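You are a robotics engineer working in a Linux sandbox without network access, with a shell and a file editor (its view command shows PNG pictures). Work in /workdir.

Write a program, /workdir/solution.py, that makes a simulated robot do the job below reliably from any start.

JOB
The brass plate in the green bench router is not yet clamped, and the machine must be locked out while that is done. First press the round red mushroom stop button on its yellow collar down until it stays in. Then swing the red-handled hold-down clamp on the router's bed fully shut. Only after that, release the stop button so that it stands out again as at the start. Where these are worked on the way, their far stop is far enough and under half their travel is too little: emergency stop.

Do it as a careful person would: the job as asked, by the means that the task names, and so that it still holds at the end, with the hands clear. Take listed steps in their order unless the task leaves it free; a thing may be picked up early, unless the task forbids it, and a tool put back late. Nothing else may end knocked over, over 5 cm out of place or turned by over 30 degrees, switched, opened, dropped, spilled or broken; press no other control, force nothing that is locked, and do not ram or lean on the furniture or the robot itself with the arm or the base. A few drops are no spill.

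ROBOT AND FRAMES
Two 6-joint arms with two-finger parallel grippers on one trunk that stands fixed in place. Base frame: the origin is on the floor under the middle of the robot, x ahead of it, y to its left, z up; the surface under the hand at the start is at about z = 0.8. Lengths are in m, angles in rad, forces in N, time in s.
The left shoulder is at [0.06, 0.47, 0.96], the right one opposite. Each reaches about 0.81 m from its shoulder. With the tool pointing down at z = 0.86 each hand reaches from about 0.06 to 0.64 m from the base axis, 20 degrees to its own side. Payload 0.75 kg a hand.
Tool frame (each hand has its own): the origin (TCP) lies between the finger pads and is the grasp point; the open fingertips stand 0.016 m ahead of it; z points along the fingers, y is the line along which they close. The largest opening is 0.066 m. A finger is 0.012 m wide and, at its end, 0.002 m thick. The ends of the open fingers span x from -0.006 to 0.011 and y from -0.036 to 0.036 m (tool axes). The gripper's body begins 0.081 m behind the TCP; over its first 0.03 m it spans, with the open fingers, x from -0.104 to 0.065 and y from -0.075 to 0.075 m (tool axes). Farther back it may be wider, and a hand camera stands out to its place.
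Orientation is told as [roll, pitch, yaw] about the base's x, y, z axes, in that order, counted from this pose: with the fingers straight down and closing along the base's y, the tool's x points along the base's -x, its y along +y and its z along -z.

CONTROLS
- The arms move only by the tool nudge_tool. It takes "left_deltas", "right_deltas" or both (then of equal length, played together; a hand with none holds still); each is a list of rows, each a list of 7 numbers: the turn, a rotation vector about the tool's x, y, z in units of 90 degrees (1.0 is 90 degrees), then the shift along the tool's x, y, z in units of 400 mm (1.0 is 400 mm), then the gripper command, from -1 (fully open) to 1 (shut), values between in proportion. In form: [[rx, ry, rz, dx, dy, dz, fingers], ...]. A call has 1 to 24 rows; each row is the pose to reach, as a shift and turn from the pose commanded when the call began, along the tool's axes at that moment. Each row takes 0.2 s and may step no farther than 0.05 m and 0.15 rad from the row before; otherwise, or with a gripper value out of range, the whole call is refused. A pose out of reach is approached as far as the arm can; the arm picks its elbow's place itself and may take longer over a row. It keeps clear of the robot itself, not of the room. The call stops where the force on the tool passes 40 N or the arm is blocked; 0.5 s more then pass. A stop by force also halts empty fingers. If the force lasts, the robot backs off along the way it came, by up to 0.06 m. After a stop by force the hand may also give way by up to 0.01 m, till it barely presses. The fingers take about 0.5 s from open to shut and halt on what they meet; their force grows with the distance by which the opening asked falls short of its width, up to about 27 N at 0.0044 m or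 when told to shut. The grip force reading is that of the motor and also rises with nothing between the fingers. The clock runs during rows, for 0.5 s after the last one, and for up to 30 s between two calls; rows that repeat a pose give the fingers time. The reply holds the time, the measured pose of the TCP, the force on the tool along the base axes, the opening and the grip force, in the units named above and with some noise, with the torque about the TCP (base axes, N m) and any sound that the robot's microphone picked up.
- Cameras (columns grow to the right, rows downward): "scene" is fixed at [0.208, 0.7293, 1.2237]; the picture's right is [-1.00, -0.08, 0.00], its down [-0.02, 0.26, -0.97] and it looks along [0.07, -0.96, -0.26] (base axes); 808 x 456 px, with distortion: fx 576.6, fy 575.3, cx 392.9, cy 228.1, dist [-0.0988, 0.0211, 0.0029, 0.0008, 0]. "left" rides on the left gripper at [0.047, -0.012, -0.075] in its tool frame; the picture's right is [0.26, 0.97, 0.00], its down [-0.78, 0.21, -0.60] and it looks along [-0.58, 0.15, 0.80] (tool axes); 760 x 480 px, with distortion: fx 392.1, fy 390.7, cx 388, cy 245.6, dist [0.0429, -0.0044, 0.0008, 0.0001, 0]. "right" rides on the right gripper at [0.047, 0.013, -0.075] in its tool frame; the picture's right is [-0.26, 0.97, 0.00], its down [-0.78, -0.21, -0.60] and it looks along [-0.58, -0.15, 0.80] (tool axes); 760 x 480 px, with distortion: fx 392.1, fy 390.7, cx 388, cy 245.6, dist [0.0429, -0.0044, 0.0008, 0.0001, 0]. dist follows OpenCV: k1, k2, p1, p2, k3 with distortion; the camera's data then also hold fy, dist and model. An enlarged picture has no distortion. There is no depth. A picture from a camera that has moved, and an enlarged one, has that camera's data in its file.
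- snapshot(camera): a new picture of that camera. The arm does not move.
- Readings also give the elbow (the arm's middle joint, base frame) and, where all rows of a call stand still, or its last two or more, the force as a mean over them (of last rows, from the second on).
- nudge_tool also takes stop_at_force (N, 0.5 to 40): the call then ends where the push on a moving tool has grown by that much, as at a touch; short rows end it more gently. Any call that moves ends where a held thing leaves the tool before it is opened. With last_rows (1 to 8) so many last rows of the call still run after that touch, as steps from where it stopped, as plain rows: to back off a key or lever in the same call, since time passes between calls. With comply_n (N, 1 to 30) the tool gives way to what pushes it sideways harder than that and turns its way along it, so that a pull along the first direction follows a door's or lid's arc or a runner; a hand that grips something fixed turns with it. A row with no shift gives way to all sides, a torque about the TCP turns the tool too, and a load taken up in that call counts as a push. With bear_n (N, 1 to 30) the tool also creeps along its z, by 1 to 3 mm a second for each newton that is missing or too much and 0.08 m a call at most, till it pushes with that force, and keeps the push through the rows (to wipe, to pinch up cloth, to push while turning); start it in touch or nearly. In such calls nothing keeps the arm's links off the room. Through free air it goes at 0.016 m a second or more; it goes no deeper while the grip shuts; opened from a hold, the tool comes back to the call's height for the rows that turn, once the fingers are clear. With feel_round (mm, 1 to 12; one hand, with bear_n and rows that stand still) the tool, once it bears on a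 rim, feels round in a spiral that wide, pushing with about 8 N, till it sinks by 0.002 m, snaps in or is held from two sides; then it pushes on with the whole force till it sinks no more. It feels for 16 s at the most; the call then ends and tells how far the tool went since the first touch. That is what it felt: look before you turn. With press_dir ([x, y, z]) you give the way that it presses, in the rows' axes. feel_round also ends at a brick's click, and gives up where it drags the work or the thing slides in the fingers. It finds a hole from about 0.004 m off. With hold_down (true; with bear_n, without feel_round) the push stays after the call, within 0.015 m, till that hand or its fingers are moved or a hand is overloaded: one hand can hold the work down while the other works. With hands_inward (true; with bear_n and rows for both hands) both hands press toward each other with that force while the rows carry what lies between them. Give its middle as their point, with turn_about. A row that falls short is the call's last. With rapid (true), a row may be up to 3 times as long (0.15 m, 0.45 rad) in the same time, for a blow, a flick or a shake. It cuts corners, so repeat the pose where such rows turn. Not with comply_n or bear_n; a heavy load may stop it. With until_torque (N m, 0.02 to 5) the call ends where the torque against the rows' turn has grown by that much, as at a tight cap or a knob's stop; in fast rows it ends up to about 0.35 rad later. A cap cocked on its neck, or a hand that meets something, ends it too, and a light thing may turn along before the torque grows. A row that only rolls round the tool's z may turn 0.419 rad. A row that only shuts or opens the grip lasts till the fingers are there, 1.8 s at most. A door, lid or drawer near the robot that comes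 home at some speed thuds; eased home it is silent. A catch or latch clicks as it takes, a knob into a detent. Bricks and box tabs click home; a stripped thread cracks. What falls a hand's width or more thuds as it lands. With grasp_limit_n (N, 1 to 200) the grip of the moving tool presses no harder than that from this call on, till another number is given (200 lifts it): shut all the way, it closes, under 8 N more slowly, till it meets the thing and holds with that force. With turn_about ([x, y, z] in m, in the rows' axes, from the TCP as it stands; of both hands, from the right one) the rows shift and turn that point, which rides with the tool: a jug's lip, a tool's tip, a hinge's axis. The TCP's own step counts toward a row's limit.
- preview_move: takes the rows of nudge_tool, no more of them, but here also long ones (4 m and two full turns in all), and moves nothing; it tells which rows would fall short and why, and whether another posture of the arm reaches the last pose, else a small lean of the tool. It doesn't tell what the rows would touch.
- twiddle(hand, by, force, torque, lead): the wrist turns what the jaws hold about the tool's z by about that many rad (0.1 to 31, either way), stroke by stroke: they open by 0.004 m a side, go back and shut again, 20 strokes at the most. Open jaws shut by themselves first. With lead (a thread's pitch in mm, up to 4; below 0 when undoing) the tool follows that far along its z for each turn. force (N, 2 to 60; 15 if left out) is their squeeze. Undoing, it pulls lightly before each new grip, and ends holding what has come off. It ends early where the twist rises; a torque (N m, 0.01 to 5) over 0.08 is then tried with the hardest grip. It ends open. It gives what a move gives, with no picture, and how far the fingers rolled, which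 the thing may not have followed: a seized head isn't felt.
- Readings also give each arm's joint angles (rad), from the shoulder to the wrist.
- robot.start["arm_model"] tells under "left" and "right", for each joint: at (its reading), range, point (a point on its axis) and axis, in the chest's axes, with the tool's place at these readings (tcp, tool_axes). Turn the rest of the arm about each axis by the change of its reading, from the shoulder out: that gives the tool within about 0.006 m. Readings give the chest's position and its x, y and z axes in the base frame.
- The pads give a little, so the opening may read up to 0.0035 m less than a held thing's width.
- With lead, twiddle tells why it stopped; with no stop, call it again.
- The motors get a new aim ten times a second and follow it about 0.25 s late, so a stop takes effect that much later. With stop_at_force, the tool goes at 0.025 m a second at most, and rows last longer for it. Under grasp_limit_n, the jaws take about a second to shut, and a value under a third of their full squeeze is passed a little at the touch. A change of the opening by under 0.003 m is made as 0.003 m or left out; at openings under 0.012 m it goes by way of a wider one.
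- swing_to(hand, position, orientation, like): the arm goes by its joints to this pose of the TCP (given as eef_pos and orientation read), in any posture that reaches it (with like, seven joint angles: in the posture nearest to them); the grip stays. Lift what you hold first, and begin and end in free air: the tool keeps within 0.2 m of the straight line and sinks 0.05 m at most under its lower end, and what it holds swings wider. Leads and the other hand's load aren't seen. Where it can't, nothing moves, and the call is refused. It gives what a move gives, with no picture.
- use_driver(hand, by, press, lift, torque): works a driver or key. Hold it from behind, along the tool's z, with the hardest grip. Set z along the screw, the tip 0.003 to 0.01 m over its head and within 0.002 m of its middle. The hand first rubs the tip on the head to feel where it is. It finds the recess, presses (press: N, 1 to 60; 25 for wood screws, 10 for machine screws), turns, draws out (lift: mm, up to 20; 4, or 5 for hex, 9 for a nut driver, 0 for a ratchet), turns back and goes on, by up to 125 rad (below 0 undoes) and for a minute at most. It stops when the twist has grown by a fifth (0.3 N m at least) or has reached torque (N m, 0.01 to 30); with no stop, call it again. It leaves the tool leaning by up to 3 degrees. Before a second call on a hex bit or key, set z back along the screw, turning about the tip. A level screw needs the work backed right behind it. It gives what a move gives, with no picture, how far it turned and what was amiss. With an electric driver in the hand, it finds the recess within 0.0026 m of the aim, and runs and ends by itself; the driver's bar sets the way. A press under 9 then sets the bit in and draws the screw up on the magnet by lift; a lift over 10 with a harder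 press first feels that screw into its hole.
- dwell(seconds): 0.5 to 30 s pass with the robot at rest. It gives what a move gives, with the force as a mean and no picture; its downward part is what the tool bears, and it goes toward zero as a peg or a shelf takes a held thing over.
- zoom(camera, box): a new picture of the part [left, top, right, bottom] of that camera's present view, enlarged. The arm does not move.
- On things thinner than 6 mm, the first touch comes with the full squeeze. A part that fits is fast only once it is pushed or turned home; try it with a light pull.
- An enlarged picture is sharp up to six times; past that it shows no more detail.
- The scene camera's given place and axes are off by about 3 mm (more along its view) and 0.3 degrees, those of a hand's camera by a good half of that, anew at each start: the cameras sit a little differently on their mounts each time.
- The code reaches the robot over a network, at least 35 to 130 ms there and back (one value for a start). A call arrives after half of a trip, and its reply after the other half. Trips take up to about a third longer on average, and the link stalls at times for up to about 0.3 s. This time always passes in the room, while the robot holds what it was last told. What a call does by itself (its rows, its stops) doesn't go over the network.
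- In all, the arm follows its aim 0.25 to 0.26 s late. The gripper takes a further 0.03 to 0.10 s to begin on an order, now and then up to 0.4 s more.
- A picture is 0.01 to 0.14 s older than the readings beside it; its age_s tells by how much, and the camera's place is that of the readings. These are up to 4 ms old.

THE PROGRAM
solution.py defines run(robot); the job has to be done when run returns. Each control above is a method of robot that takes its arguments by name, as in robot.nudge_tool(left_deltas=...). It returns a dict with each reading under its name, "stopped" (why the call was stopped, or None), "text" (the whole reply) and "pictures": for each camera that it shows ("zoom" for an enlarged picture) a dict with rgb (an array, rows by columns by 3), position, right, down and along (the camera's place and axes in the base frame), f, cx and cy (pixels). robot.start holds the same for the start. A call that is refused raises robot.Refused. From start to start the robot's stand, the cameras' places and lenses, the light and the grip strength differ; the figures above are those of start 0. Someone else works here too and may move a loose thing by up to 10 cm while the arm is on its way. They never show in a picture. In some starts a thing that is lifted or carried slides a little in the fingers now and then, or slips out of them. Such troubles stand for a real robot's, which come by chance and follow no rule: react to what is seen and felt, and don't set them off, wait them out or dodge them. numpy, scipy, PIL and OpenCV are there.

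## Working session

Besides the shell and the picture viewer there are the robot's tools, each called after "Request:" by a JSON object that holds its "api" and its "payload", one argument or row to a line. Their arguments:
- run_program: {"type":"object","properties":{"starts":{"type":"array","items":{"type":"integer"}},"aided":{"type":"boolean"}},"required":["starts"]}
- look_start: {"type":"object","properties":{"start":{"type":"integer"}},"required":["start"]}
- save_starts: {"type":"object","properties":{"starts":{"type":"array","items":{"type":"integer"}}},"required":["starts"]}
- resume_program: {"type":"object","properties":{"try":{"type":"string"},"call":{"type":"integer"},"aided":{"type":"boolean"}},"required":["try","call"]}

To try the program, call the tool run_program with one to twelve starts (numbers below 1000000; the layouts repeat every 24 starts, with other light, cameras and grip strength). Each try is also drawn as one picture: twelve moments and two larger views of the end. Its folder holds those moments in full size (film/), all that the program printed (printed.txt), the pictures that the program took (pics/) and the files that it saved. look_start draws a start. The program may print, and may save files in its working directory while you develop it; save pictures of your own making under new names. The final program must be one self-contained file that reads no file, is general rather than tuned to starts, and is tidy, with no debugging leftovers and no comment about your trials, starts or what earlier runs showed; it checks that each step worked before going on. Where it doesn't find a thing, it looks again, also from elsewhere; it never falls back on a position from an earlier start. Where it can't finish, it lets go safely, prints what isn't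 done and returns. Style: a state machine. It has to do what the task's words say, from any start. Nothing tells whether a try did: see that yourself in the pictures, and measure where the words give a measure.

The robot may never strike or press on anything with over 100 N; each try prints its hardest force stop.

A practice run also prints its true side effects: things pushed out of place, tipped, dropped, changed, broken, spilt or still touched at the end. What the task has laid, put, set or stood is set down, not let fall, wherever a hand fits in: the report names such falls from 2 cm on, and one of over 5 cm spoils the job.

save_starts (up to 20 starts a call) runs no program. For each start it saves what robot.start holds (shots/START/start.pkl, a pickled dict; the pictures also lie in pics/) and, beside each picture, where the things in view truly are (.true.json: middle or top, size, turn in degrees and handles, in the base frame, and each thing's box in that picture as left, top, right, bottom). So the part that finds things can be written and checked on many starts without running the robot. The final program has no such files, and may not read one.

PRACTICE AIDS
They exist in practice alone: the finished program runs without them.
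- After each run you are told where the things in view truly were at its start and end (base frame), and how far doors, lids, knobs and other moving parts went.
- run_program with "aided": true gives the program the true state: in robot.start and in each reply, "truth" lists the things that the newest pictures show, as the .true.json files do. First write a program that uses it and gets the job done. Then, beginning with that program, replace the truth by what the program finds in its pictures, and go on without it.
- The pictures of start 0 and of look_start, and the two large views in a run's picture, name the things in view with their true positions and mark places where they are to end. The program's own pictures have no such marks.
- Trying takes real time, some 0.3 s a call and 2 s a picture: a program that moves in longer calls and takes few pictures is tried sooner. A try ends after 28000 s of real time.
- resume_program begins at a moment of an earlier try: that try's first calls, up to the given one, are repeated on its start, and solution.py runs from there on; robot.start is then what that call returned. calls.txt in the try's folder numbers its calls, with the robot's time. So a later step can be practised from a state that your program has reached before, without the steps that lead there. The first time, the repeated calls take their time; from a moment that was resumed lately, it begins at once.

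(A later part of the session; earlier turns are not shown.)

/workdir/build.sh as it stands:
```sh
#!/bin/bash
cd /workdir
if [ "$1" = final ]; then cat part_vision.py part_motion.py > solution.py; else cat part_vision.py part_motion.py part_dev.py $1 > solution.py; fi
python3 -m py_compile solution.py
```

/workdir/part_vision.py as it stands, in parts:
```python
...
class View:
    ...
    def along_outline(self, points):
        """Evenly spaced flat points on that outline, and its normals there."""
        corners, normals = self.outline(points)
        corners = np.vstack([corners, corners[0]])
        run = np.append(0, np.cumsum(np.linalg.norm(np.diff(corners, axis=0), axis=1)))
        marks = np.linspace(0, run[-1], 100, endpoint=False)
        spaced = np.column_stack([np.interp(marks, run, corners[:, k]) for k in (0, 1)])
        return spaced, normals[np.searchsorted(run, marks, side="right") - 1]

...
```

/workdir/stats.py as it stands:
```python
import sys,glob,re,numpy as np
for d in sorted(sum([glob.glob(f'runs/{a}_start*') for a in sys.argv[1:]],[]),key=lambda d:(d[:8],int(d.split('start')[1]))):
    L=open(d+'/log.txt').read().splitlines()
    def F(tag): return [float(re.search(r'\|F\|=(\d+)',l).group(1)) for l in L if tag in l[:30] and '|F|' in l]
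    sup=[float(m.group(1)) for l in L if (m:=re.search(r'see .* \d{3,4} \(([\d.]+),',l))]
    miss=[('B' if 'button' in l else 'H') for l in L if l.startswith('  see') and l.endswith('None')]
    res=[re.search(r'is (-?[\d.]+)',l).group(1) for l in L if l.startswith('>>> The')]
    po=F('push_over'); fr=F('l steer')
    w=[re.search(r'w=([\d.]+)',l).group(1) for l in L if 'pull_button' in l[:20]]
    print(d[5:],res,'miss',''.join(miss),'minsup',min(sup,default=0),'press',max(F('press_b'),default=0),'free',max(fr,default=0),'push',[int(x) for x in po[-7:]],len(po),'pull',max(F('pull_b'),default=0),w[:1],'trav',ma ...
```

Request:
{"api": "run_program", "payload": {
  "starts": [10,6]
}}

```text
start 10: the program ran to its end; ended at 156 s after 165 calls; force stops 2, the hardest at 40 N; side effects: none; picture: runs/013_start10/film.png
truly, at the start (base frame, m): emergency stop middle [0.289, -0.221, 0.873], slid to 0.0 (shut 0.0, open 0.006); router hold-down middle [0.42, 0.042, 0.9], turned to 63.0 degrees (shut 0.0, open 63.0); router motor lead middle [0.502, -0.199, 1.079]; router head middle [0.491, -0.16, 1.005], slid to 0.0 (shut 0.0, open 0.038); router head handwheel middle [0.528, -0.16, 1.086], turned to 0.0 degrees (shut 0.0, open 360.0); router chuck middle [0.48, -0.16, 0.949], turned to 0.0 degrees (shut 0.0, open 360.0); router power switch middle [0.279, 0.1, 0.86], turned to -0.0 degrees (shut 0.0, open 24.0); hold-down pad middle [0.42, -0.008, 0.903], slid to -0.0 (shut 0.0, open 0.002); router collet nut middle [0.48, -0.16, 0.932], turned 90.0 degrees; hold-down link middle [0.42, 0.021, 0.888], turned to -99.8 degrees (shut 0.0, open -100.0); hold-down arm middle [0.42, 0.0, 0.887], turned to 80.3 degrees (shut 0.0, open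 81.0); router start key middle [0.265, -0.196, 0.857], slid to -0.0 (shut 0.0, open 0.002); router engraving point middle [0.48, -0.16, 0.919], turned 90.0 degrees; router carriage middle [0.546, -0.16, 1.013], slid to 0.11 (shut -0.12, open 0.12); router spindle key middle [0.265, -0.166, 0.857], slid to -0.0 (shut 0.0, open 0.002); router carriage handwheel middle [0.555, -0.154, 1.0], turned to 9900.0 degrees (shut 0.0, open 360.0)
truly, at the end (base frame, m): emergency stop middle [0.289, -0.221, 0.873], slid to 0.0 (shut 0.0, open 0.006); router hold-down middle [0.42, 0.018, 0.888], turned to -0.0 degrees (shut 0.0, open 63.0); router motor lead middle [0.502, -0.199, 1.079]; router power switch middle [0.279, 0.1, 0.86], turned to -0.0 degrees (shut 0.0, open 24.0); router head middle [0.491, -0.16, 1.005], slid to 0.0 (shut 0.0, open 0.038); end mill middle [0.365, -0.529, 0.873], turned -96.0 degrees; end mill middle [0.365, -0.534, 0.873], turned 84.0 degrees; blue burr case lid middle [0.284, -0.55, 0.885], turned to -0.0 degrees (shut 0.0, open 175.0); collared gold burr middle [0.31, -0.548, 0.877], turned 176.0 degrees; 1.2 mm blue burr middle [0.302, -0.547, 0.877], turned 176.0 degrees; 1.0 mm blue burr middle [0.317, -0.548, 0.877], turned 176.0 degrees; 1.4 mm blue burr middle [0.295, -0.547, 0.877], turned 176.0 degrees; end mill middle [0.364, -0.539, 0.873], turned -96.0 degrees; 1.5 mm blue burr middle [0.288, -0.546, 0.877], turned 176.0 degrees; 1.6 mm blue burr middle [0.28, -0.546, 0.877], turned 176.0 degrees; blue burr case middle [0.284, -0.55, 0.877], turned 176.0 degrees
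truly, parts that move: emergency stop slides from 0 (shut) to 6 (open) mm: 0 at the start, 0 to 6 on the way, 0 at the end; router hold-down turns from 0 (shut) to 63 (open) degrees: 63 at the start, -0 to 63 on the way, -0 at the end; router head slides from 0 (shut) to 38 (open) mm: 0 at the start, 0 to 0 on the way, 0 at the end; router head handwheel turns from 0 (shut) to 360 (open) degrees: 0 at the start, 0 to 0 on the way, 0 at the end; router chuck turns from 0 (shut) to 360 (open) degrees: 0 at the start, 0 to 0 on the way, 0 at the end; router power switch turns from 0 (shut) to 24 (open) degrees: -0 at the start, -0 to -0 on the way, -0 at the end; hold-down pad slides from 0 (shut) to 2 (open) mm: -0 at the start, -0 to 0.7 on the way, 0.7 at the end; hold-down link turns from 0 (shut) to -100 (open) degrees: -99.8 at the start, -99.8 to 0 on the way, 0 at the end
The stop button is 5.9 mm in.
The clamp's handle is 1.3 degrees short of shut.
The stop button is 0.1 mm in.
Done: the clamp was shut under lock-out, and the stop button is released.

start 6: the program ran to its end; ended at 50 s after 52 calls; force stops 0; side effects: none; picture: runs/013_start6/film.png
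truly, at the start (base frame, m): emergency stop middle [0.289, -0.121, 0.873], slid to 0.0 (shut 0.0, open 0.006); router hold-down middle [0.42, 0.142, 0.9], turned to 63.0 degrees (shut 0.0, open 63.0); router motor lead middle [0.502, -0.1, 1.079]; router head middle [0.491, -0.06, 1.005], slid to 0.0 (shut 0.0, open 0.038); router start key middle [0.265, -0.096, 0.857], slid to -0.0 (shut 0.0, open 0.002); router spindle key middle [0.265, -0.066, 0.857], slid to -0.0 (shut 0.0, open 0.002); router probe key middle [0.265, -0.036, 0.857], slid to -0.0 (shut 0.0, open 0.002); router head handwheel middle [0.528, -0.06, 1.086], turned to 0.0 degrees (shut 0.0, open 360.0); router power switch middle [0.279, 0.2, 0.86], turned to -0.0 degrees (shut 0.0, open 24.0); router chuck middle [0.48, -0.06, 0.949], turned to 0.0 degrees (shut 0.0, open 360.0); hold-down pad middle [0.42, 0.092, 0.903], slid to -0.0 (shut 0.0, open 0.002); router home key middle [0.265, -0.006, 0.857], slid to -0.0 (shut 0.0, open 0.002); router collet nut middle [0.48, -0.06, 0.932], turned 90.0 degrees; hold-down link middle [0.42, 0.121, 0.888], turned to -99.8 degrees (shut 0.0, open -100.0); hold-down arm middle [0.42, 0.1, 0.887], turned to 80.3 degrees (shut 0.0, open 81.0); router engraving point middle [0.48, -0.06, 0.919], turned 90.0 degrees
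truly, at the end (base frame, m): emergency stop middle [0.289, -0.121, 0.867], slid to 0.006 (shut 0.0, open 0.006); router hold-down middle [0.42, 0.142, 0.9], turned to 63.0 degrees (shut 0.0, open 63.0); router start key middle [0.265, -0.096, 0.857], slid to -0.0 (shut 0.0, open 0.002); router spindle key middle [0.265, -0.066, 0.857], slid to -0.0 (shut 0.0, open 0.002); router probe key middle [0.265, -0.036, 0.857], slid to -0.0 (shut 0.0, open 0.002); router head middle [0.491, -0.06, 1.005], slid to 0.0 (shut 0.0, open 0.038); router motor lead middle [0.502, -0.1, 1.079]; router home key middle [0.265, -0.006, 0.857], slid to -0.0 (shut 0.0, open 0.002); router chuck middle [0.48, -0.06, 0.949], turned to 0.0 degrees (shut 0.0, open 360.0); router collet nut middle [0.48, -0.06, 0.932], turned 90.0 degrees; hold-down pad middle [0.42, 0.092, 0.903], slid to -0.0 (shut 0.0, open 0.002); router power switch middle [0.279, 0.2, 0.86], turned to -0.0 degrees (shut 0.0, open 24.0); router engraving point middle [0.48, -0.06, 0.919], turned 90.0 degrees; hold-down link middle [0.42, 0.121, 0.888], turned to -99.8 degrees (shut 0.0, open -100.0); hold-down arm middle [0.42, 0.1, 0.887], turned to 80.3 degrees (shut 0.0, open 81.0); router head handwheel middle [0.528, -0.06, 1.086], turned to 0.0 degrees (shut 0.0, open 360.0)
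truly, parts that move: emergency stop slides from 0 (shut) to 6 (open) mm: 0 at the start, 0 to 6 on the way, 6 at the end; router hold-down turns from 0 (shut) to 63 (open) degrees: 63 at the start, 63 to 63 on the way, 63 at the end; router head slides from 0 (shut) to 38 (open) mm: 0 at the start, 0 to 0 on the way, 0 at the end; router start key slides from 0 (shut) to 2 (open) mm: -0 at the start, -0 to -0 on the way, -0 at the end; router spindle key slides from 0 (shut) to 2 (open) mm: -0 at the start, -0 to -0 on the way, -0 at the end; router probe key slides from 0 (shut) to 2 (open) mm: -0 at the start, -0 to -0 on the way, -0 at the end; router head handwheel turns from 0 (shut) to 360 (open) degrees: 0 at the start, 0 to 0 on the way, 0 at the end; router power switch turns from 0 (shut) to 24 (open) degrees: -0 at the start, -0 to -0 on the way, -0 at the end
The stop button is 5.8 mm in.
Stopped: the clamp handle was not found. Not done: shut the clamp; release the stop button.
```

```bash
cd /workdir && grep -n -A200 -m1 "stopped" runs/013_start10/log.txt | grep -vE "see |FIX" | head -44 | cut -c1-190; grep "l travel" runs/013_start6/log.txt | cut -c1-110; python3 stats.py 012 2>&1 | cut -c1-200
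```

```text
88:l _push/_m t=70.9 p=[412.4  24.7 902.8] lag=[0. 0. 0.] F=[ 1.6 -0.9  0.5] |F|=2 w=0.0 ['stopped in row 1 (left hand): the force on the tool passed its limit a'] []
89-l back_off/_m t=71.9 p=[404.7  53.4 930.1] lag=[ 0.7  3.7 10.1] F=[ 12.9 -13.3  -4.6] |F|=19 w=0.0  []
90-l set_fingers/_m t=73.7 p=[404.1  54.4 930.1] lag=[ 1.3  2.7 10.1] F=[ 12.  -12.6  -3.7] |F|=18 w=0.0656  []
91-l travel/_m t=75.3 p=[392.1 103.7 969.3] lag=[0.6 2.8 9.1] F=[ 11.6 -10.6  -3.1] |F|=16 w=0.0656  []
95-l travel/_m t=77.7 p=[402.2  79.4 947.5] lag=[ 1.9 -0.8 -2.2] F=[-11.4  10.9   0.9] |F|=16 w=0.0656  []
99-l travel/_m t=80.1 p=[403.8  48.1 923.7] lag=[ 2.1 -1.7 -4.5] F=[-8.9  9.9  1.3] |F|=13 w=0.0656  []
103-l set_fingers/_m t=83.1 p=[404.6  47.4 924.1] lag=[ 1.3 -1.  -4.9] F=[-12.4  11.1  -0.6] |F|=17 w=0.0  []
104-l steer/_m t=83.8 p=[408.4  44.2 924.3] lag=[ 1.3 -1.2 -4.1] F=[-13.6  13.3  -0.5] |F|=19 w=0.0  []
105-l steer/_m t=84.8 p=[409.   39.2 916.2] lag=[ 2.6 -2.1 -4.5] F=[-12.2  12.1   2.4] |F|=17 w=0.0  []
106-l steer/_m t=85.6 p=[409.9  36.8 912.9] lag=[ 2.6 -2.5 -3.5] F=[-12.1  11.7   1. ] |F|=17 w=0.0  []
107-l steer/_m t=86.5 p=[409.   32.5 912.4] lag=[ 3.8 -0.8 -4.2] F=[-12.5  14.1   1.4] |F|=19 w=0.0  []
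108-l push_over_ce/_m t=87.2 p=[409.2  32.2 911.9] lag=[ 4.3 -0.8 -4.9] F=[-12.7  13.6   2. ] |F|=19 w=0.0  []
109-l push_over_ce/_m t=88.0 p=[409.5  31.5 910.8] lag=[ 4.  -1.1 -4.6] F=[-11.8  12.2   0.7] |F|=17 w=0.0  []
110-l push_over_ce/_m t=88.8 p=[410.1  31.3 909.2] lag=[ 3.3 -1.9 -3.9] F=[-11.3  12.8   1.9] |F|=17 w=0.0  []
111-l push_over_ce/_m t=89.6 p=[410.4  29.9 907.3] lag=[ 2.9 -1.4 -2.9] F=[-12.3  14.    1.6] |F|=19 w=0.0  []
112-l push_over_ce/_m t=90.4 p=[410.1  29.2 907. ] lag=[ 3.2 -1.6 -3.6] F=[-12.3  13.2   1.8] |F|=18 w=0.0  []
113-l push_over_ce/_m t=91.2 p=[409.9  28.5 906.4] lag=[ 3.3 -1.8 -4. ] F=[-11.7  13.    1.1] |F|=18 w=0.0  []
114-l push_over_ce/_m t=92.0 p=[410.   27.4 905.1] lag=[ 3.1 -1.5 -3.7] F=[-11.7  13.2   2.4] |F|=18 w=0.0  []
115-l push_over_ce/_m t=92.8 p=[410.1  27.1 903.5] lag=[ 3.  -2.  -3.2] F=[-12.2  11.8   1.9] |F|=17 w=0.0  []
116-l push_over_ce/_m t=93.6 p=[410.3  26.2 902.6] lag=[ 2.7 -1.8 -3.4] F=[-11.5  13.2   2.4] |F|=18 w=0.0  []
117-l push_over_ce/_m t=94.4 p=[410.4  25.7 901.7] lag=[ 2.6 -2.1 -3.6] F=[-11.7  13.3   2.3] |F|=18 w=0.0  []
118-l push_over_ce/_m t=95.2 p=[410.7  25.3 901.5] lag=[ 2.2 -2.4 -4.5] F=[-12.5  14.4   3.5] |F|=19 w=0.0  []
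119-l push_over_ce/_m t=96.0 p=[410.7  24.9 902. ] lag=[ 2.1 -2.8 -6. ] F=[-12.8  15.1   4. ] |F|=20 w=0.0  []
120-l push_over_ce/_m t=96.7 p=[410.9  24.7 902. ] lag=[ 1.9 -3.3 -7.1] F=[-13.9  16.2   5.3] |F|=22 w=0.0  []
121-l push_over_ce/_m t=97.5 p=[411.5  24.5 902.2] lag=[ 1.2 -3.9 -8.4] F=[-12.4  17.6   7.7] |F|=23 w=0.0  []
122-l push_over_ce/_m t=98.3 p=[412.3  23.9 902.5] lag=[ 0.4 -4.  -9.8] F=[-16.9  22.4   8.1] |F|=29 w=0.0  []
123-l push_over_ce/_m t=99.1 p=[412.5  23.7 902.5] lag=[  0.1  -4.5 -10.9] F=[-16.6  21.9  10. ] |F|=29 w=0.0  []
124-l push_over_ce/_m t=99.9 p=[412.6  23.6 902.4] lag=[ -0.   -5.2 -11.9] F=[-21.9  29.8  10.8] |F|=39 w=0.0  []
125-l push_over_ce/_m t=100.7 p=[412.7  23.5 902.4] lag=[ -0.2  -5.8 -13. ] F=[-20.5  29.1  12.8] |F|=38 w=0.0  []
126-l push_over_ce/_m t=101.6 p=[415.   24.1 903. ] lag=[0. 0. 0.] F=[ 1.8 -1.3  0.7] |F|=2 w=0.0 ['stopped in row 1 (left hand): the force on the tool passed its limit a'] []
127-l back_off/_m t=102.8 p=[406.7  51.8 930.1] lag=[ 1.6  4.4 10.7] F=[ 13.7 -13.3  -4.3] |F|=20 w=0.0  []
128-l set_fingers/_m t=104.6 p=[405.8  53.1 930.3] lag=[ 2.5  3.1 10.5] F=[  9.9 -10.2  -4.4] |F|=15 w=0.0656  []
129-l travel/_m t=106.2 p=[391.4 101.6 970.3] lag=[1.3 4.9 8.1] F=[ 13.9 -11.7  -2.4] |F|=18 w=0.0656  []
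133-l travel/_m t=108.9 p=[399.5  80.8 948.4] lag=[ 4.8 -2.3 -2.7] F=[-12.9  11.5   0.1] |F|=17 w=0.0656  []
137-l travel/_m t=111.3 p=[403.6  48.3 923.7] lag=[ 2.6 -1.5 -4.1] F=[-11.9  12.4   0.1] |F|=17 w=0.0656  []
141->>> The clamp's handle is 1.3 degrees short of shut.
142-l back_off/_m t=113.9 p=[391.9 102.5 983.8] lag=[0.1 3.4 8.1] F=[ 13.6 -11.3  -1.7] |F|=18 w=0.0656  []
143-l travel/_m t=117.7 p=[ 285.5  150.7 1102.9] lag=[ 1.  -3.8 -3.8] F=[-8.  12.1 -8.8] |F|=17 w=0.0656  []
144-r travel/_m t=118.9 p=[ 281.8 -227.5  988.7] lag=[-0.2  1.3 11. ] F=[ 1.   0.3 -8.9] |F|=9 w=0.066  []
148-r travel/_m t=121.2 p=[ 283.2 -228.7  958.2] lag=[ 0.  -1.3 -3.8] F=[0.7 2.1 7. ] |F|=7 w=0.066  []
152-r travel/_m t=123.6 p=[ 291.9 -226.7  916.9] lag=[-1.5 -0.1 -2.4] F=[2.1 3.1 6.3] |F|=7 w=0.066  []
156-r set_fingers/_m t=125.9 p=[ 291.7 -227.4  915.9] lag=[-1.3  0.6 -1.4] F=[-1.7  1.3  4.1] |F|=5 w=0.05  []
157-r steer/_m t=126.9 p=[ 295.6 -224.5  902.6] lag=[-1.1 -2.  -3. ] F=[1.2 3.4 7. ] |F|=8 w=0.05  []
158-r steer/_m t=127.8 p=[ 294.6 -226.8  894.7] lag=[-0.8 -0.9 -2.9] F=[1.5 2.2 7.1] |F|=8 w=0.05  []
l travel/_m t=29.6 p=[ 204.9  138.7 1094.5] lag=[-2.   3.1  6.2] F=[  8.  -16.2   8.5] |F|=20 w=0.0659  []
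l travel/_m t=32.0 p=[ 201.7  188.3 1097.4] lag=[1.2 3.5 3.3] F=[  5.8 -14.6   8.3] |F|=18 w=0.0659  []
l travel/_m t=34.6 p=[ 262.9  260.3 1097.3] lag=[0.  1.5 3.4] F=[ 10.3 -11.6   8.9] |F|=18 w=0.0659  []
l travel/_m t=37.4 p=[ 152.9  261.2 1100. ] lag=[0.  0.6 0.7] F=[  6.7 -10.5   6.7] |F|=14 w=0.0659  []
l travel/_m t=40.3 p=[ 152.5  124.5 1102.7] lag=[ 0.4 -2.7 -2. ] F=[ -3.6  14.2 -11.4] |F|=19 w=0.0659  []
l travel/_m t=42.9 p=[ 200.7   84.5 1103. ] lag=[ 2.2 -2.7 -2.3] F=[ -7.5  18.4 -12.5] |F|=23 w=0.0659  []
l travel/_m t=46.2 p=[ 304.3  159.2 1094.4] lag=[-1.4  2.6  6.3] F=[ 12.3 -16.6   8.9] |F|=22 w=0.0659  []
012_start5 ['0.1', '5.9', '10.8', '-1.1', '5.9', '-0.1'] miss  minsup 0.97 press 18.0 free 15.0 push [18, 21, 21, 24, 23, 26, 22] 15 pull 20.0 ['0.0273'] trav 16.0 clicks 2 Done: th
012_start10 ['-0.2', '5.7', '13.3', '1.1', '5.9', '-0.2'] miss B minsup 0.95 press 21.0 free 18.0 push [26, 27, 28, 31, 24, 22, 30] 16 pull 18.0 ['0.0272'] trav 22.0 clicks 2 Done: th
```

```bash
cd /workdir && sed -i 's/normals\[np.searchsorted(run, marks, side="right") - 1\]/normals[np.searchsorted(run[:-1], marks, side="right") - 1]/' part_vision.py && ./build.sh final && wc -l solution.py && awk 'length>115{print FILENAME": "FNR": "length}' solution.py; python3 -m pyflakes solution.py 2>&1 | head; grep -nE "open\(|pickle|truth|log|trial|debug" solution.py; sed -n 1,262p solution.py
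```

```text
642 solution.py
python3.13: No module named pyflakes
112:            mask = cv2.morphologyEx((self.redness > level).astype(np.uint8), cv2.MORPH_OPEN, kernel)
113:            mask = cv2.morphologyEx(mask, cv2.MORPH_CLOSE, kernel)
217:        softened = np.sign(outside) * np.sqrt(np.log1p((outside / tolerance) ** 2) * 12 / len(edge))
"""Lock the router out, shut its hold-down clamp, and release the lock-out.

The right hand presses the mushroom button in and later pulls it out; the left hand
pushes the clamp's handle through its arc. Both parts are located with the hand cameras,
by fitting their outlines, and are measured again after each step to see that it worked.
"""
from dataclasses import dataclass

import cv2
import numpy as np
from scipy.optimize import least_squares
from scipy.spatial import cKDTree
from scipy.spatial.transform import Rotation

UP = np.array([0.0, 0.0, 1.0])

# The gripper (m).
FINGERS_DOWN = np.diag([-1.0, 1.0, -1.0])
FULL_OPENING = 0.066
TIP_AHEAD = 0.016

# The stop button (m): circles as (radius, depth under the cap's top).
CAP_RADIUS = 0.014
DOME_CIRCLES = ((0.010, 0.0), (CAP_RADIUS, 0.004))
CAP_CIRCLES = (*DOME_CIRCLES, (0.0136, 0.009))
COLLAR_CIRCLES = ((0.015, 0.016), (0.015, 0.022))
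BUTTON_TRAVEL = 0.006

# The clamp's handle (m, rad): a cross bar on a lever that leans toward the plate to shut.
BAR_RADIUS = 0.005
BAR_LENGTH = 0.044
LEVER_LENGTH = 0.0303
LEAN_OPEN = np.radians(-7.6)
LEAN_SHUT = np.radians(55.4)
PUSH_TILT = np.radians(40)

_ANGLES = np.linspace(0.0, 2 * np.pi, 48, endpoint=False)
UNIT_CIRCLE = np.column_stack([np.cos(_ANGLES), np.sin(_ANGLES)])


class StepFailed(Exception):
    """A step of the job cannot be done."""


def unit(vector):
    return np.asarray(vector, float) / np.linalg.norm(vector)


# ---------------------------------------------------------------- seeing

class View:
    """A picture with its camera. 'Flat' points are free of distortion, in pixels."""

    def __init__(self, picture):
        self.rgb = cv2.GaussianBlur(np.asarray(picture["rgb"], np.float32), (0, 0), 0.7)
        self.height, self.width = self.rgb.shape[:2]
        self.origin = np.asarray(picture["position"], float)
        self.axes = np.column_stack([picture[k] for k in ("right", "down", "along")])
        self.f = float(picture["f"])
        self.matrix = np.array([[self.f, 0.0, picture["cx"]],
                                [0.0, picture.get("fy", self.f), picture["cy"]],
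                                [0.0, 0.0, 1.0]])
        self.dist = np.asarray(picture.get("dist", np.zeros(5)), float)
        red, green, blue = np.moveaxis(self.rgb, 2, 0)
        self.redness = (red - np.maximum(green, blue) - 0.5 * np.maximum(green - blue, 0)) / (red + 25)

    def flatten(self, pixels):
        pixels = np.asarray(pixels, float).reshape(-1, 1, 2)
        return cv2.undistortPoints(pixels, self.matrix, self.dist)[:, 0] * self.f

    def ray(self, flat):
        """The direction of a flat point, scaled to one unit of depth."""
        return self.axes @ np.append(np.asarray(flat) / self.f, 1.0)

    def flat_of(self, points):
        local = (points - self.origin) @ self.axes
        return self.f * local[:, :2] / np.maximum(local[:, 2:], 0.01)

    def pixels_of(self, points):
        local = (points - self.origin) @ self.axes
        return cv2.projectPoints(local, np.zeros(3), np.zeros(3), self.matrix, self.dist)[0][:, 0]

    def pixels_per_mm(self, point):
        return 0.001 * self.f / np.linalg.norm(point - self.origin)

    def outline(self, points):
        """The flat corners of the convex shape that these points span, and its sides' outward normals."""
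        corners = cv2.convexHull(self.flat_of(points).astype(np.float32))[:, 0].astype(float)
        sides = np.roll(corners, -1, axis=0) - corners
        return corners, sides[:, ::-1] * [1, -1] / np.maximum(np.linalg.norm(sides, axis=1), 1e-9)[:, None]

    def along_outline(self, points):
        """Evenly spaced flat points on that outline, and its normals there."""
        corners, normals = self.outline(points)
        corners = np.vstack([corners, corners[0]])
        run = np.append(0, np.cumsum(np.linalg.norm(np.diff(corners, axis=0), axis=1)))
        marks = np.linspace(0, run[-1], 100, endpoint=False)
        spaced = np.column_stack([np.interp(marks, run, corners[:, k]) for k in (0, 1)])
        return spaced, normals[np.searchsorted(run[:-1], marks, side="right") - 1]

    def region(self, points):
        """The mask of the convex shape that these points span."""
        mask = np.zeros((self.height, self.width), np.uint8)
        corners = np.round(np.clip(self.pixels_of(points), -1e4, 1e4)).astype(np.int32)
        cv2.fillConvexPoly(mask, cv2.convexHull(corners), 1)
        return mask > 0

    def red_contours(self):
        """Outlines of red patches, from a strict to a lenient idea of red."""
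        kernel = np.ones((3, 3), np.uint8)
        for level in (0.48, 0.38, 0.28, 0.2, 0.13):
            mask = cv2.morphologyEx((self.redness > level).astype(np.uint8), cv2.MORPH_OPEN, kernel)
            mask = cv2.morphologyEx(mask, cv2.MORPH_CLOSE, kernel)
            found, _ = cv2.findContours(mask, cv2.RETR_EXTERNAL, cv2.CHAIN_APPROX_NONE)
            for contour in sorted(found, key=cv2.contourArea, reverse=True)[:8]:
                if cv2.contourArea(contour) > (self.f / 40) ** 2:
                    yield contour[:, 0]

    def yellow(self):
        red, green, blue = np.moveaxis(self.rgb, 2, 0)
        return (green > 0.55 * red) & (green < 1.1 * red) & (green - blue > 0.45 * green + 5)


def circles(top, profile):
    """Points on level circles under a point."""
    return np.vstack([top + np.column_stack([radius * UNIT_CIRCLE, np.full(len(UNIT_CIRCLE), -depth)])
                      for radius, depth in profile])


class Button:
    """The mushroom cap. Its pose is the middle of its top."""
    name = "stop button"

    @staticmethod
    def points(pose):
        return circles(pose[:3], CAP_CIRCLES)

    @staticmethod
    def sharp_points(pose):
        """The dome alone: the dark wall under it blends into the collar."""
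        return circles(pose[:3], DOME_CIRCLES)

    @staticmethod
    def guess(view, contour):
        filled = np.zeros((view.height, view.width), np.uint8)
        cv2.fillPoly(filled, [contour], 1)
        _, radius, _, centre = cv2.minMaxLoc(cv2.distanceTransform(np.pad(filled, 1), cv2.DIST_L2, 5))
        ray = view.ray(view.flatten(np.array(centre) - 1)[0])
        return view.origin + ray * CAP_RADIUS * view.f / radius + 0.005 * UP

    @staticmethod
    def strain(pose):
        return []

    @classmethod
    def confirmed(cls, view, pose):
        """A yellow collar shows beside the cap."""
        cap = view.region(cls.points(pose))
        beside = view.region(circles(pose[:3], COLLAR_CIRCLES)) & ~cap
        return (view.yellow() & beside).sum() > max(0.1 * beside.sum(), 0.01 * cap.sum())


class Handle:
    """The clamp's cross bar. Its pose is its middle, its heading and its slope."""
    name = "clamp handle"

    @staticmethod
    def axis(pose):
        heading, slope = pose[3:]
        return np.array([np.cos(heading) * np.cos(slope), np.sin(heading) * np.cos(slope), np.sin(slope)])

    @classmethod
    def points(cls, pose):
        axis = cls.axis(pose)
        side = unit(np.cross(UP, axis))
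        ring = BAR_RADIUS * UNIT_CIRCLE @ np.array([side, np.cross(axis, side)])
        return np.vstack([pose[:3] + ring + end * axis * BAR_LENGTH / 2 for end in (-1, 1)])

    sharp_points = points

    @staticmethod
    def guess(view, contour):
        centre, sides, angle = cv2.minAreaRect(view.flatten(contour).astype(np.float32))
        angle = np.radians(angle + (90 if sides[1] > sides[0] else 0))
        half = np.array([np.cos(angle), np.sin(angle)]) * (max(sides) - 0.3 * min(sides)) / 2
        rays = [view.ray(np.array(centre) + end * half) for end in (-1, 1)]
        first, second = (ray / max(-ray[2], 0.05) for ray in rays)
        span = second - first
        middle = view.origin + (first + second) / 2 * BAR_LENGTH / np.linalg.norm(span)
        return np.append(middle, [np.arctan2(span[1], span[0]), 0.0])

    @staticmethod
    def strain(pose):
        """The bar lies level, as far as the hand's lean is known."""
        return [pose[4] / np.radians(3)]

    @classmethod
    def confirmed(cls, view, pose):
        """It lies level, and much of it is bright red, unlike the grain of wood."""
        redness = view.redness[view.region(cls.points(pose))]
        return abs(pose[4]) < np.radians(15) and (redness > 0.3).sum() > 0.3 * redness.size


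@dataclass
class Sighting:
    """A part's pose, and the share of its outline that the picture bears out."""
    pose: np.ndarray
    support: float


def settle(view, shape, strain, pose, edge, tolerance):
    """Pose the shape so that its outline lies on the edge; stray stretches count little."""

    def misfit(pose):
        corners, normals = view.outline(shape(pose))
        outside = (edge @ normals.T - (corners * normals).sum(axis=1)).max(axis=1)
        softened = np.sign(outside) * np.sqrt(np.log1p((outside / tolerance) ** 2) * 12 / len(edge))
        return np.append(softened, strain(pose))

    def slopes(pose):
        steps = np.diag([2e-5, 2e-5, 2e-5, 1e-3, 1e-3][:len(pose)])
        here = misfit(pose)
        return np.column_stack([(misfit(pose + step) - here) / step.sum() for step in steps])

    return least_squares(misfit, pose, slopes, x_scale="jac", max_nfev=25).x


def fit_outline(view, part, contour):
    """The part's sighting, if this contour were its outline."""
    inside = ((contour > 0) & (contour < [view.width - 1, view.height - 1])).all(axis=1)
    if inside.sum() < 20:
        return None
    edge = view.flatten(contour[inside])
    pose = part.guess(view, contour)
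    millimetre = view.pixels_per_mm(pose[:3])
    for tolerance in (1.5 * millimetre, max(0.7, 0.15 * millimetre)):
        pose = settle(view, part.points, part.strain, pose, edge[::max(1, len(edge) // 150)], tolerance)
    gaps, _ = cKDTree(edge).query(view.along_outline(part.points(pose))[0])
    return Sighting(pose, float(np.mean(gaps < 1.0 + 0.4 * millimetre)))


def sharpen(view, part, pose):
    """Settle a pose in an enlarged picture on the line where the red falls off most steeply."""
    millimetre = view.pixels_per_mm(pose[:3])
    spaced, normals = view.along_outline(part.sharp_points(pose))
    probes = spaced + np.linspace(-1.2, 1.2, 49)[:, None, None] * millimetre * normals
    pixels = (probes + view.matrix[:2, 2]).astype(np.float32)
    red = cv2.remap(view.rgb[..., 0] - view.rgb[..., 1], pixels, None, cv2.INTER_LINEAR,
                    borderMode=cv2.BORDER_REPLICATE)
    steepest = np.argmax(red[:-4] - red[4:], axis=0) + 2
    edge = probes[steepest, np.arange(len(spaced))]
    return settle(view, part.sharp_points, part.strain, pose, edge, 0.1 * millimetre)


def detect(view, part, plausible, least_support):
    """The best sighting of the part at a plausible place, or None."""
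    fits = (fit_outline(view, part, contour) for contour in view.red_contours())
    good = [fit for fit in fits if fit and fit.support >= least_support
            and plausible(fit.pose[:3]) and part.confirmed(view, fit.pose)]
    return max(good, key=lambda fit: fit.support, default=None)
```

Request:
{"api": "run_program", "payload": {
  "starts": [1002,1003,1004,1005,1006,1007,5000,20011,77777,123456,400002,987654]
}}

```text
start 1002: the program ran to its end; ended at 122 s after 126 calls; force stops 0; side effects: none; picture: runs/014_start1002/film.png
truly, at the start (base frame, m): emergency stop middle [0.289, -0.221, 0.873], slid to 0.0 (shut 0.0, open 0.006); router hold-down middle [0.42, 0.042, 0.9], turned to 63.0 degrees (shut 0.0, open 63.0); router motor lead middle [0.502, -0.2, 1.079]; router head middle [0.491, -0.16, 1.005], slid to 0.0 (shut 0.0, open 0.038); router head handwheel middle [0.528, -0.16, 1.086], turned to 0.0 degrees (shut 0.0, open 360.0); router chuck middle [0.48, -0.16, 0.949], turned to 0.0 degrees (shut 0.0, open 360.0); router power switch middle [0.279, 0.1, 0.86], turned to -0.0 degrees (shut 0.0, open 24.0); router start key middle [0.265, -0.196, 0.857], slid to -0.0 (shut 0.0, open 0.002); router spindle key middle [0.265, -0.166, 0.857], slid to -0.0 (shut 0.0, open 0.002); router probe key middle [0.265, -0.136, 0.857], slid to -0.0 (shut 0.0, open 0.002); router collet nut middle [0.48, -0.16, 0.932], turned 90.0 degrees; router engraving point middle [0.48, -0.16, 0.919], turned 90.0 degrees; router home key middle [0.265, -0.106, 0.857], slid to -0.0 (shut 0.0, open 0.002); hold-down pad middle [0.42, -0.008, 0.903], slid to -0.0 (shut 0.0, open 0.002); hold-down link middle [0.42, 0.021, 0.888],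 turned to -99.8 degrees (shut 0.0, open -100.0); router carriage middle [0.546, -0.16, 1.013], slid to 0.11 (shut -0.12, open 0.12)
truly, at the end (base frame, m): emergency stop middle [0.289, -0.221, 0.873], slid to -0.0 (shut 0.0, open 0.006); router hold-down middle [0.42, 0.018, 0.888], turned to -0.0 degrees (shut 0.0, open 63.0); router motor lead middle [0.502, -0.2, 1.079]; router head middle [0.491, -0.16, 1.005], slid to 0.0 (shut 0.0, open 0.038); router start key middle [0.265, -0.196, 0.857], slid to -0.0 (shut 0.0, open 0.002); router power switch middle [0.279, 0.1, 0.86], turned to -0.0 degrees (shut 0.0, open 24.0); router head handwheel middle [0.528, -0.16, 1.086], turned to 0.0 degrees (shut 0.0, open 360.0); router chuck middle [0.48, -0.16, 0.949], turned to 0.0 degrees (shut 0.0, open 360.0); router spindle key middle [0.265, -0.166, 0.857], slid to -0.0 (shut 0.0, open 0.002); router collet nut middle [0.48, -0.16, 0.932], turned 90.0 degrees; router engraving point middle [0.48, -0.16, 0.919], turned 90.0 degrees; router probe key middle [0.265, -0.136, 0.857], slid to -0.0 (shut 0.0, open 0.002); chip brush middle [0.328, -0.305, 0.808], turned 0.0 degrees; router carriage middle [0.546, -0.16, 1.013], slid to 0.11 (shut -0.12, open 0.12); router home key middle [0.265, -0.106, 0.857], slid to -0.0 (shut 0.0, open 0.002); router carriage handwheel middle [0.555, -0.154, 1.0], turned to 9900.0 degrees (shut 0.0, open 360.0)
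truly, parts that move: emergency stop slides from 0 (shut) to 6 (open) mm: 0 at the start, 0 to 6 on the way, -0 at the end; router hold-down turns from 0 (shut) to 63 (open) degrees: 63 at the start, -0 to 63 on the way, -0 at the end; router head slides from 0 (shut) to 38 (open) mm: 0 at the start, 0 to 0 on the way, 0 at the end; router head handwheel turns from 0 (shut) to 360 (open) degrees: 0 at the start, 0 to 0 on the way, 0 at the end; router chuck turns from 0 (shut) to 360 (open) degrees: 0 at the start, 0 to 0 on the way, 0 at the end; router power switch turns from 0 (shut) to 24 (open) degrees: -0 at the start, -0 to -0 on the way, -0 at the end; router start key slides from 0 (shut) to 2 (open) mm: -0 at the start, -0 to -0 on the way, -0 at the end; router spindle key slides from 0 (shut) to 2 (open) mm: -0 at the start, -0 to -0 on the way, -0 at the end
The stop button is 5.8 mm in.
The clamp's handle is -0.5 degrees short of shut.
The stop button is -0.1 mm in.
Done: the clamp was shut under lock-out, and the stop button is released.

start 1003: the program ran to its end; ended at 113 s after 129 calls; force stops 0; side effects: none; picture: runs/014_start1003/film.png
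truly, at the start (base frame, m): emergency stop middle [0.289, -0.171, 0.873], slid to 0.0 (shut 0.0, open 0.006); router hold-down middle [0.42, 0.092, 0.9], turned to 63.0 degrees (shut 0.0, open 63.0); router motor lead middle [0.502, -0.15, 1.079]; router spindle key middle [0.265, -0.116, 0.857], slid to -0.0 (shut 0.0, open 0.002); router head middle [0.491, -0.11, 1.005], slid to 0.0 (shut 0.0, open 0.038); router start key middle [0.265, -0.146, 0.857], slid to -0.0 (shut 0.0, open 0.002); router probe key middle [0.265, -0.086, 0.857], slid to -0.0 (shut 0.0, open 0.002); router power switch middle [0.279, 0.15, 0.86], turned to -0.0 degrees (shut 0.0, open 24.0); hold-down pad middle [0.42, 0.042, 0.903], slid to -0.0 (shut 0.0, open 0.002); router home key middle [0.265, -0.056, 0.857], slid to -0.0 (shut 0.0, open 0.002); hold-down link middle [0.42, 0.071, 0.888], turned to -99.8 degrees (shut 0.0, open -100.0); hold-down arm middle [0.42, 0.05, 0.887], turned to 80.3 degrees (shut 0.0, open 81.0); router head handwheel middle [0.528, -0.11, 1.086], turned to 0.0 degrees (shut 0.0, open 360.0); router chuck middle [0.48, -0.11, 0.949], turned to 0.0 degrees (shut 0.0, open 360.0); router collet nut middle [0.48, -0.11, 0.932], turned 90.0 degrees; router engraving point middle [0.48, -0.11, 0.919], turned 90.0 degrees
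truly, at the end (base frame, m): emergency stop middle [0.289, -0.171, 0.873], slid to -0.0 (shut 0.0, open 0.006); router hold-down middle [0.42, 0.068, 0.888], turned to -0.0 degrees (shut 0.0, open 63.0); router motor lead middle [0.502, -0.15, 1.079]; router start key middle [0.265, -0.146, 0.857], slid to -0.0 (shut 0.0, open 0.002); router power switch middle [0.279, 0.15, 0.86], turned to -0.0 degrees (shut 0.0, open 24.0); router spindle key middle [0.265, -0.116, 0.857], slid to -0.0 (shut 0.0, open 0.002); router head middle [0.491, -0.11, 1.005], slid to 0.0 (shut 0.0, open 0.038); router probe key middle [0.265, -0.086, 0.857], slid to -0.0 (shut 0.0, open 0.002); router chuck middle [0.48, -0.11, 0.949], turned to 0.0 degrees (shut 0.0, open 360.0); router head handwheel middle [0.528, -0.11, 1.086], turned to 0.0 degrees (shut 0.0, open 360.0); router home key middle [0.265, -0.056, 0.857], slid to -0.0 (shut 0.0, open 0.002); router collet nut middle [0.48, -0.11, 0.932], turned 90.0 degrees; router engraving point middle [0.48, -0.11, 0.919], turned 90.0 degrees; chip brush middle [0.328, -0.255, 0.808], turned 0.0 degrees; hold-down link middle [0.42, 0.057, 0.879], turned to 0.0 degrees (shut 0.0, open -100.0); router carriage middle [0.546, -0.11, 1.013], slid to 0.11 (shut -0.12, open 0.12)
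truly, parts that move: emergency stop slides from 0 (shut) to 6 (open) mm: 0 at the start, 0 to 6 on the way, -0 at the end; router hold-down turns from 0 (shut) to 63 (open) degrees: 63 at the start, -0 to 63 on the way, -0 at the end; router spindle key slides from 0 (shut) to 2 (open) mm: -0 at the start, -0 to -0 on the way, -0 at the end; router head slides from 0 (shut) to 38 (open) mm: 0 at the start, 0 to 0 on the way, 0 at the end; router start key slides from 0 (shut) to 2 (open) mm: -0 at the start, -0 to -0 on the way, -0 at the end; router probe key slides from 0 (shut) to 2 (open) mm: -0 at the start, -0 to -0 on the way, -0 at the end; router power switch turns from 0 (shut) to 24 (open) degrees: -0 at the start, -0 to -0 on the way, -0 at the end; hold-down pad slides from 0 (shut) to 2 (open) mm: -0 at the start, -0 to 0.7 on the way, 0.7 at the end
The stop button is 5.8 mm in.
The clamp's handle is 0.3 degrees short of shut.
The stop button is -0.1 mm in.
Done: the clamp was shut under lock-out, and the stop button is released.

start 1004: the program ran to its end; ended at 114 s after 122 calls; force stops 0; side effects: none; picture: runs/014_start1004/film.png
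truly, at the start (base frame, m): emergency stop middle [0.289, -0.221, 0.873], slid to 0.0 (shut 0.0, open 0.006); router hold-down middle [0.42, 0.042, 0.9], turned to 63.0 degrees (shut 0.0, open 63.0); router motor lead middle [0.502, -0.199, 1.079]; router head middle [0.491, -0.16, 1.005], slid to 0.0 (shut 0.0, open 0.038); router head handwheel middle [0.528, -0.16, 1.086], turned to 0.0 degrees (shut 0.0, open 360.0); router chuck middle [0.48, -0.16, 0.949], turned to 0.0 degrees (shut 0.0, open 360.0); router collet nut middle [0.48, -0.16, 0.932], turned 90.0 degrees; router power switch middle [0.279, 0.1, 0.86], turned to -0.0 degrees (shut 0.0, open 24.0); router carriage middle [0.546, -0.16, 1.013], slid to 0.11 (shut -0.12, open 0.12); router engraving point middle [0.48, -0.16, 0.919], turned 90.0 degrees; hold-down pad middle [0.42, -0.008, 0.903], slid to -0.0 (shut 0.0, open 0.002); router carriage handwheel middle [0.555, -0.154, 1.0], turned to 9900.0 degrees (shut 0.0, open 360.0); hold-down link middle [0.42, 0.021, 0.888], turned to -99.8 degrees (shut 0.0, open -100.0); router start key middle [0.265, -0.196, 0.857], slid to -0.0 (shut 0.0, open 0.002); hold-down arm middle [0.42, 0.0, 0.887], turned to 80.3 degrees (shut 0.0, open 81.0); router spindle key middle [0.265, -0.166, 0.857], slid to -0.0 (shut 0.0, open 0.002)
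truly, at the end (base frame, m): emergency stop middle [0.289, -0.221, 0.873], slid to -0.0 (shut 0.0, open 0.006); router hold-down middle [0.42, 0.018, 0.888], turned to -0.0 degrees (shut 0.0, open 63.0); router motor lead middle [0.502, -0.199, 1.079]; router head middle [0.491, -0.16, 1.005], slid to 0.0 (shut 0.0, open 0.038); router power switch middle [0.279, 0.1, 0.86], turned to -0.0 degrees (shut 0.0, open 24.0); router head handwheel middle [0.528, -0.16, 1.086], turned to 0.0 degrees (shut 0.0, open 360.0); router chuck middle [0.48, -0.16, 0.949], turned to 0.0 degrees (shut 0.0, open 360.0); router collet nut middle [0.48, -0.16, 0.932], turned 90.0 degrees; chip brush middle [0.328, -0.305, 0.808], turned 0.0 degrees; router start key middle [0.265, -0.196, 0.857], slid to -0.0 (shut 0.0, open 0.002); router engraving point middle [0.48, -0.16, 0.919], turned 90.0 degrees; router carriage middle [0.546, -0.16, 1.013], slid to 0.11 (shut -0.12, open 0.12); end mill middle [0.365, -0.529, 0.873], turned -96.0 degrees; end mill middle [0.365, -0.534, 0.873], turned 84.0 degrees; end mill middle [0.364, -0.539, 0.873], turned -96.0 degrees; 1.0 mm blue burr middle [0.317, -0.548, 0.877], turned 176.0 degrees
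truly, parts that move: emergency stop slides from 0 (shut) to 6 (open) mm: 0 at the start, 0 to 6 on the way, -0 at the end; router hold-down turns from 0 (shut) to 63 (open) degrees: 63 at the start, -0 to 63 on the way, -0 at the end; router head slides from 0 (shut) to 38 (open) mm: 0 at the start, 0 to 0 on the way, 0 at the end; router head handwheel turns from 0 (shut) to 360 (open) degrees: 0 at the start, 0 to 0 on the way, 0 at the end; router chuck turns from 0 (shut) to 360 (open) degrees: 0 at the start, 0 to 0 on the way, 0 at the end; router power switch turns from 0 (shut) to 24 (open) degrees: -0 at the start, -0 to -0 on the way, -0 at the end; router carriage slides from -120 (shut) to 120 (open) mm: 110 at the start, 110 to 110 on the way, 110 at the end; hold-down pad slides from 0 (shut) to 2 (open) mm: -0 at the start, -0 to -0 on the way, -0 at the end
The stop button is 5.8 mm in.
The clamp's handle is -0.6 degrees short of shut.
The stop button is -0.2 mm in.
Done: the clamp was shut under lock-out, and the stop button is released.

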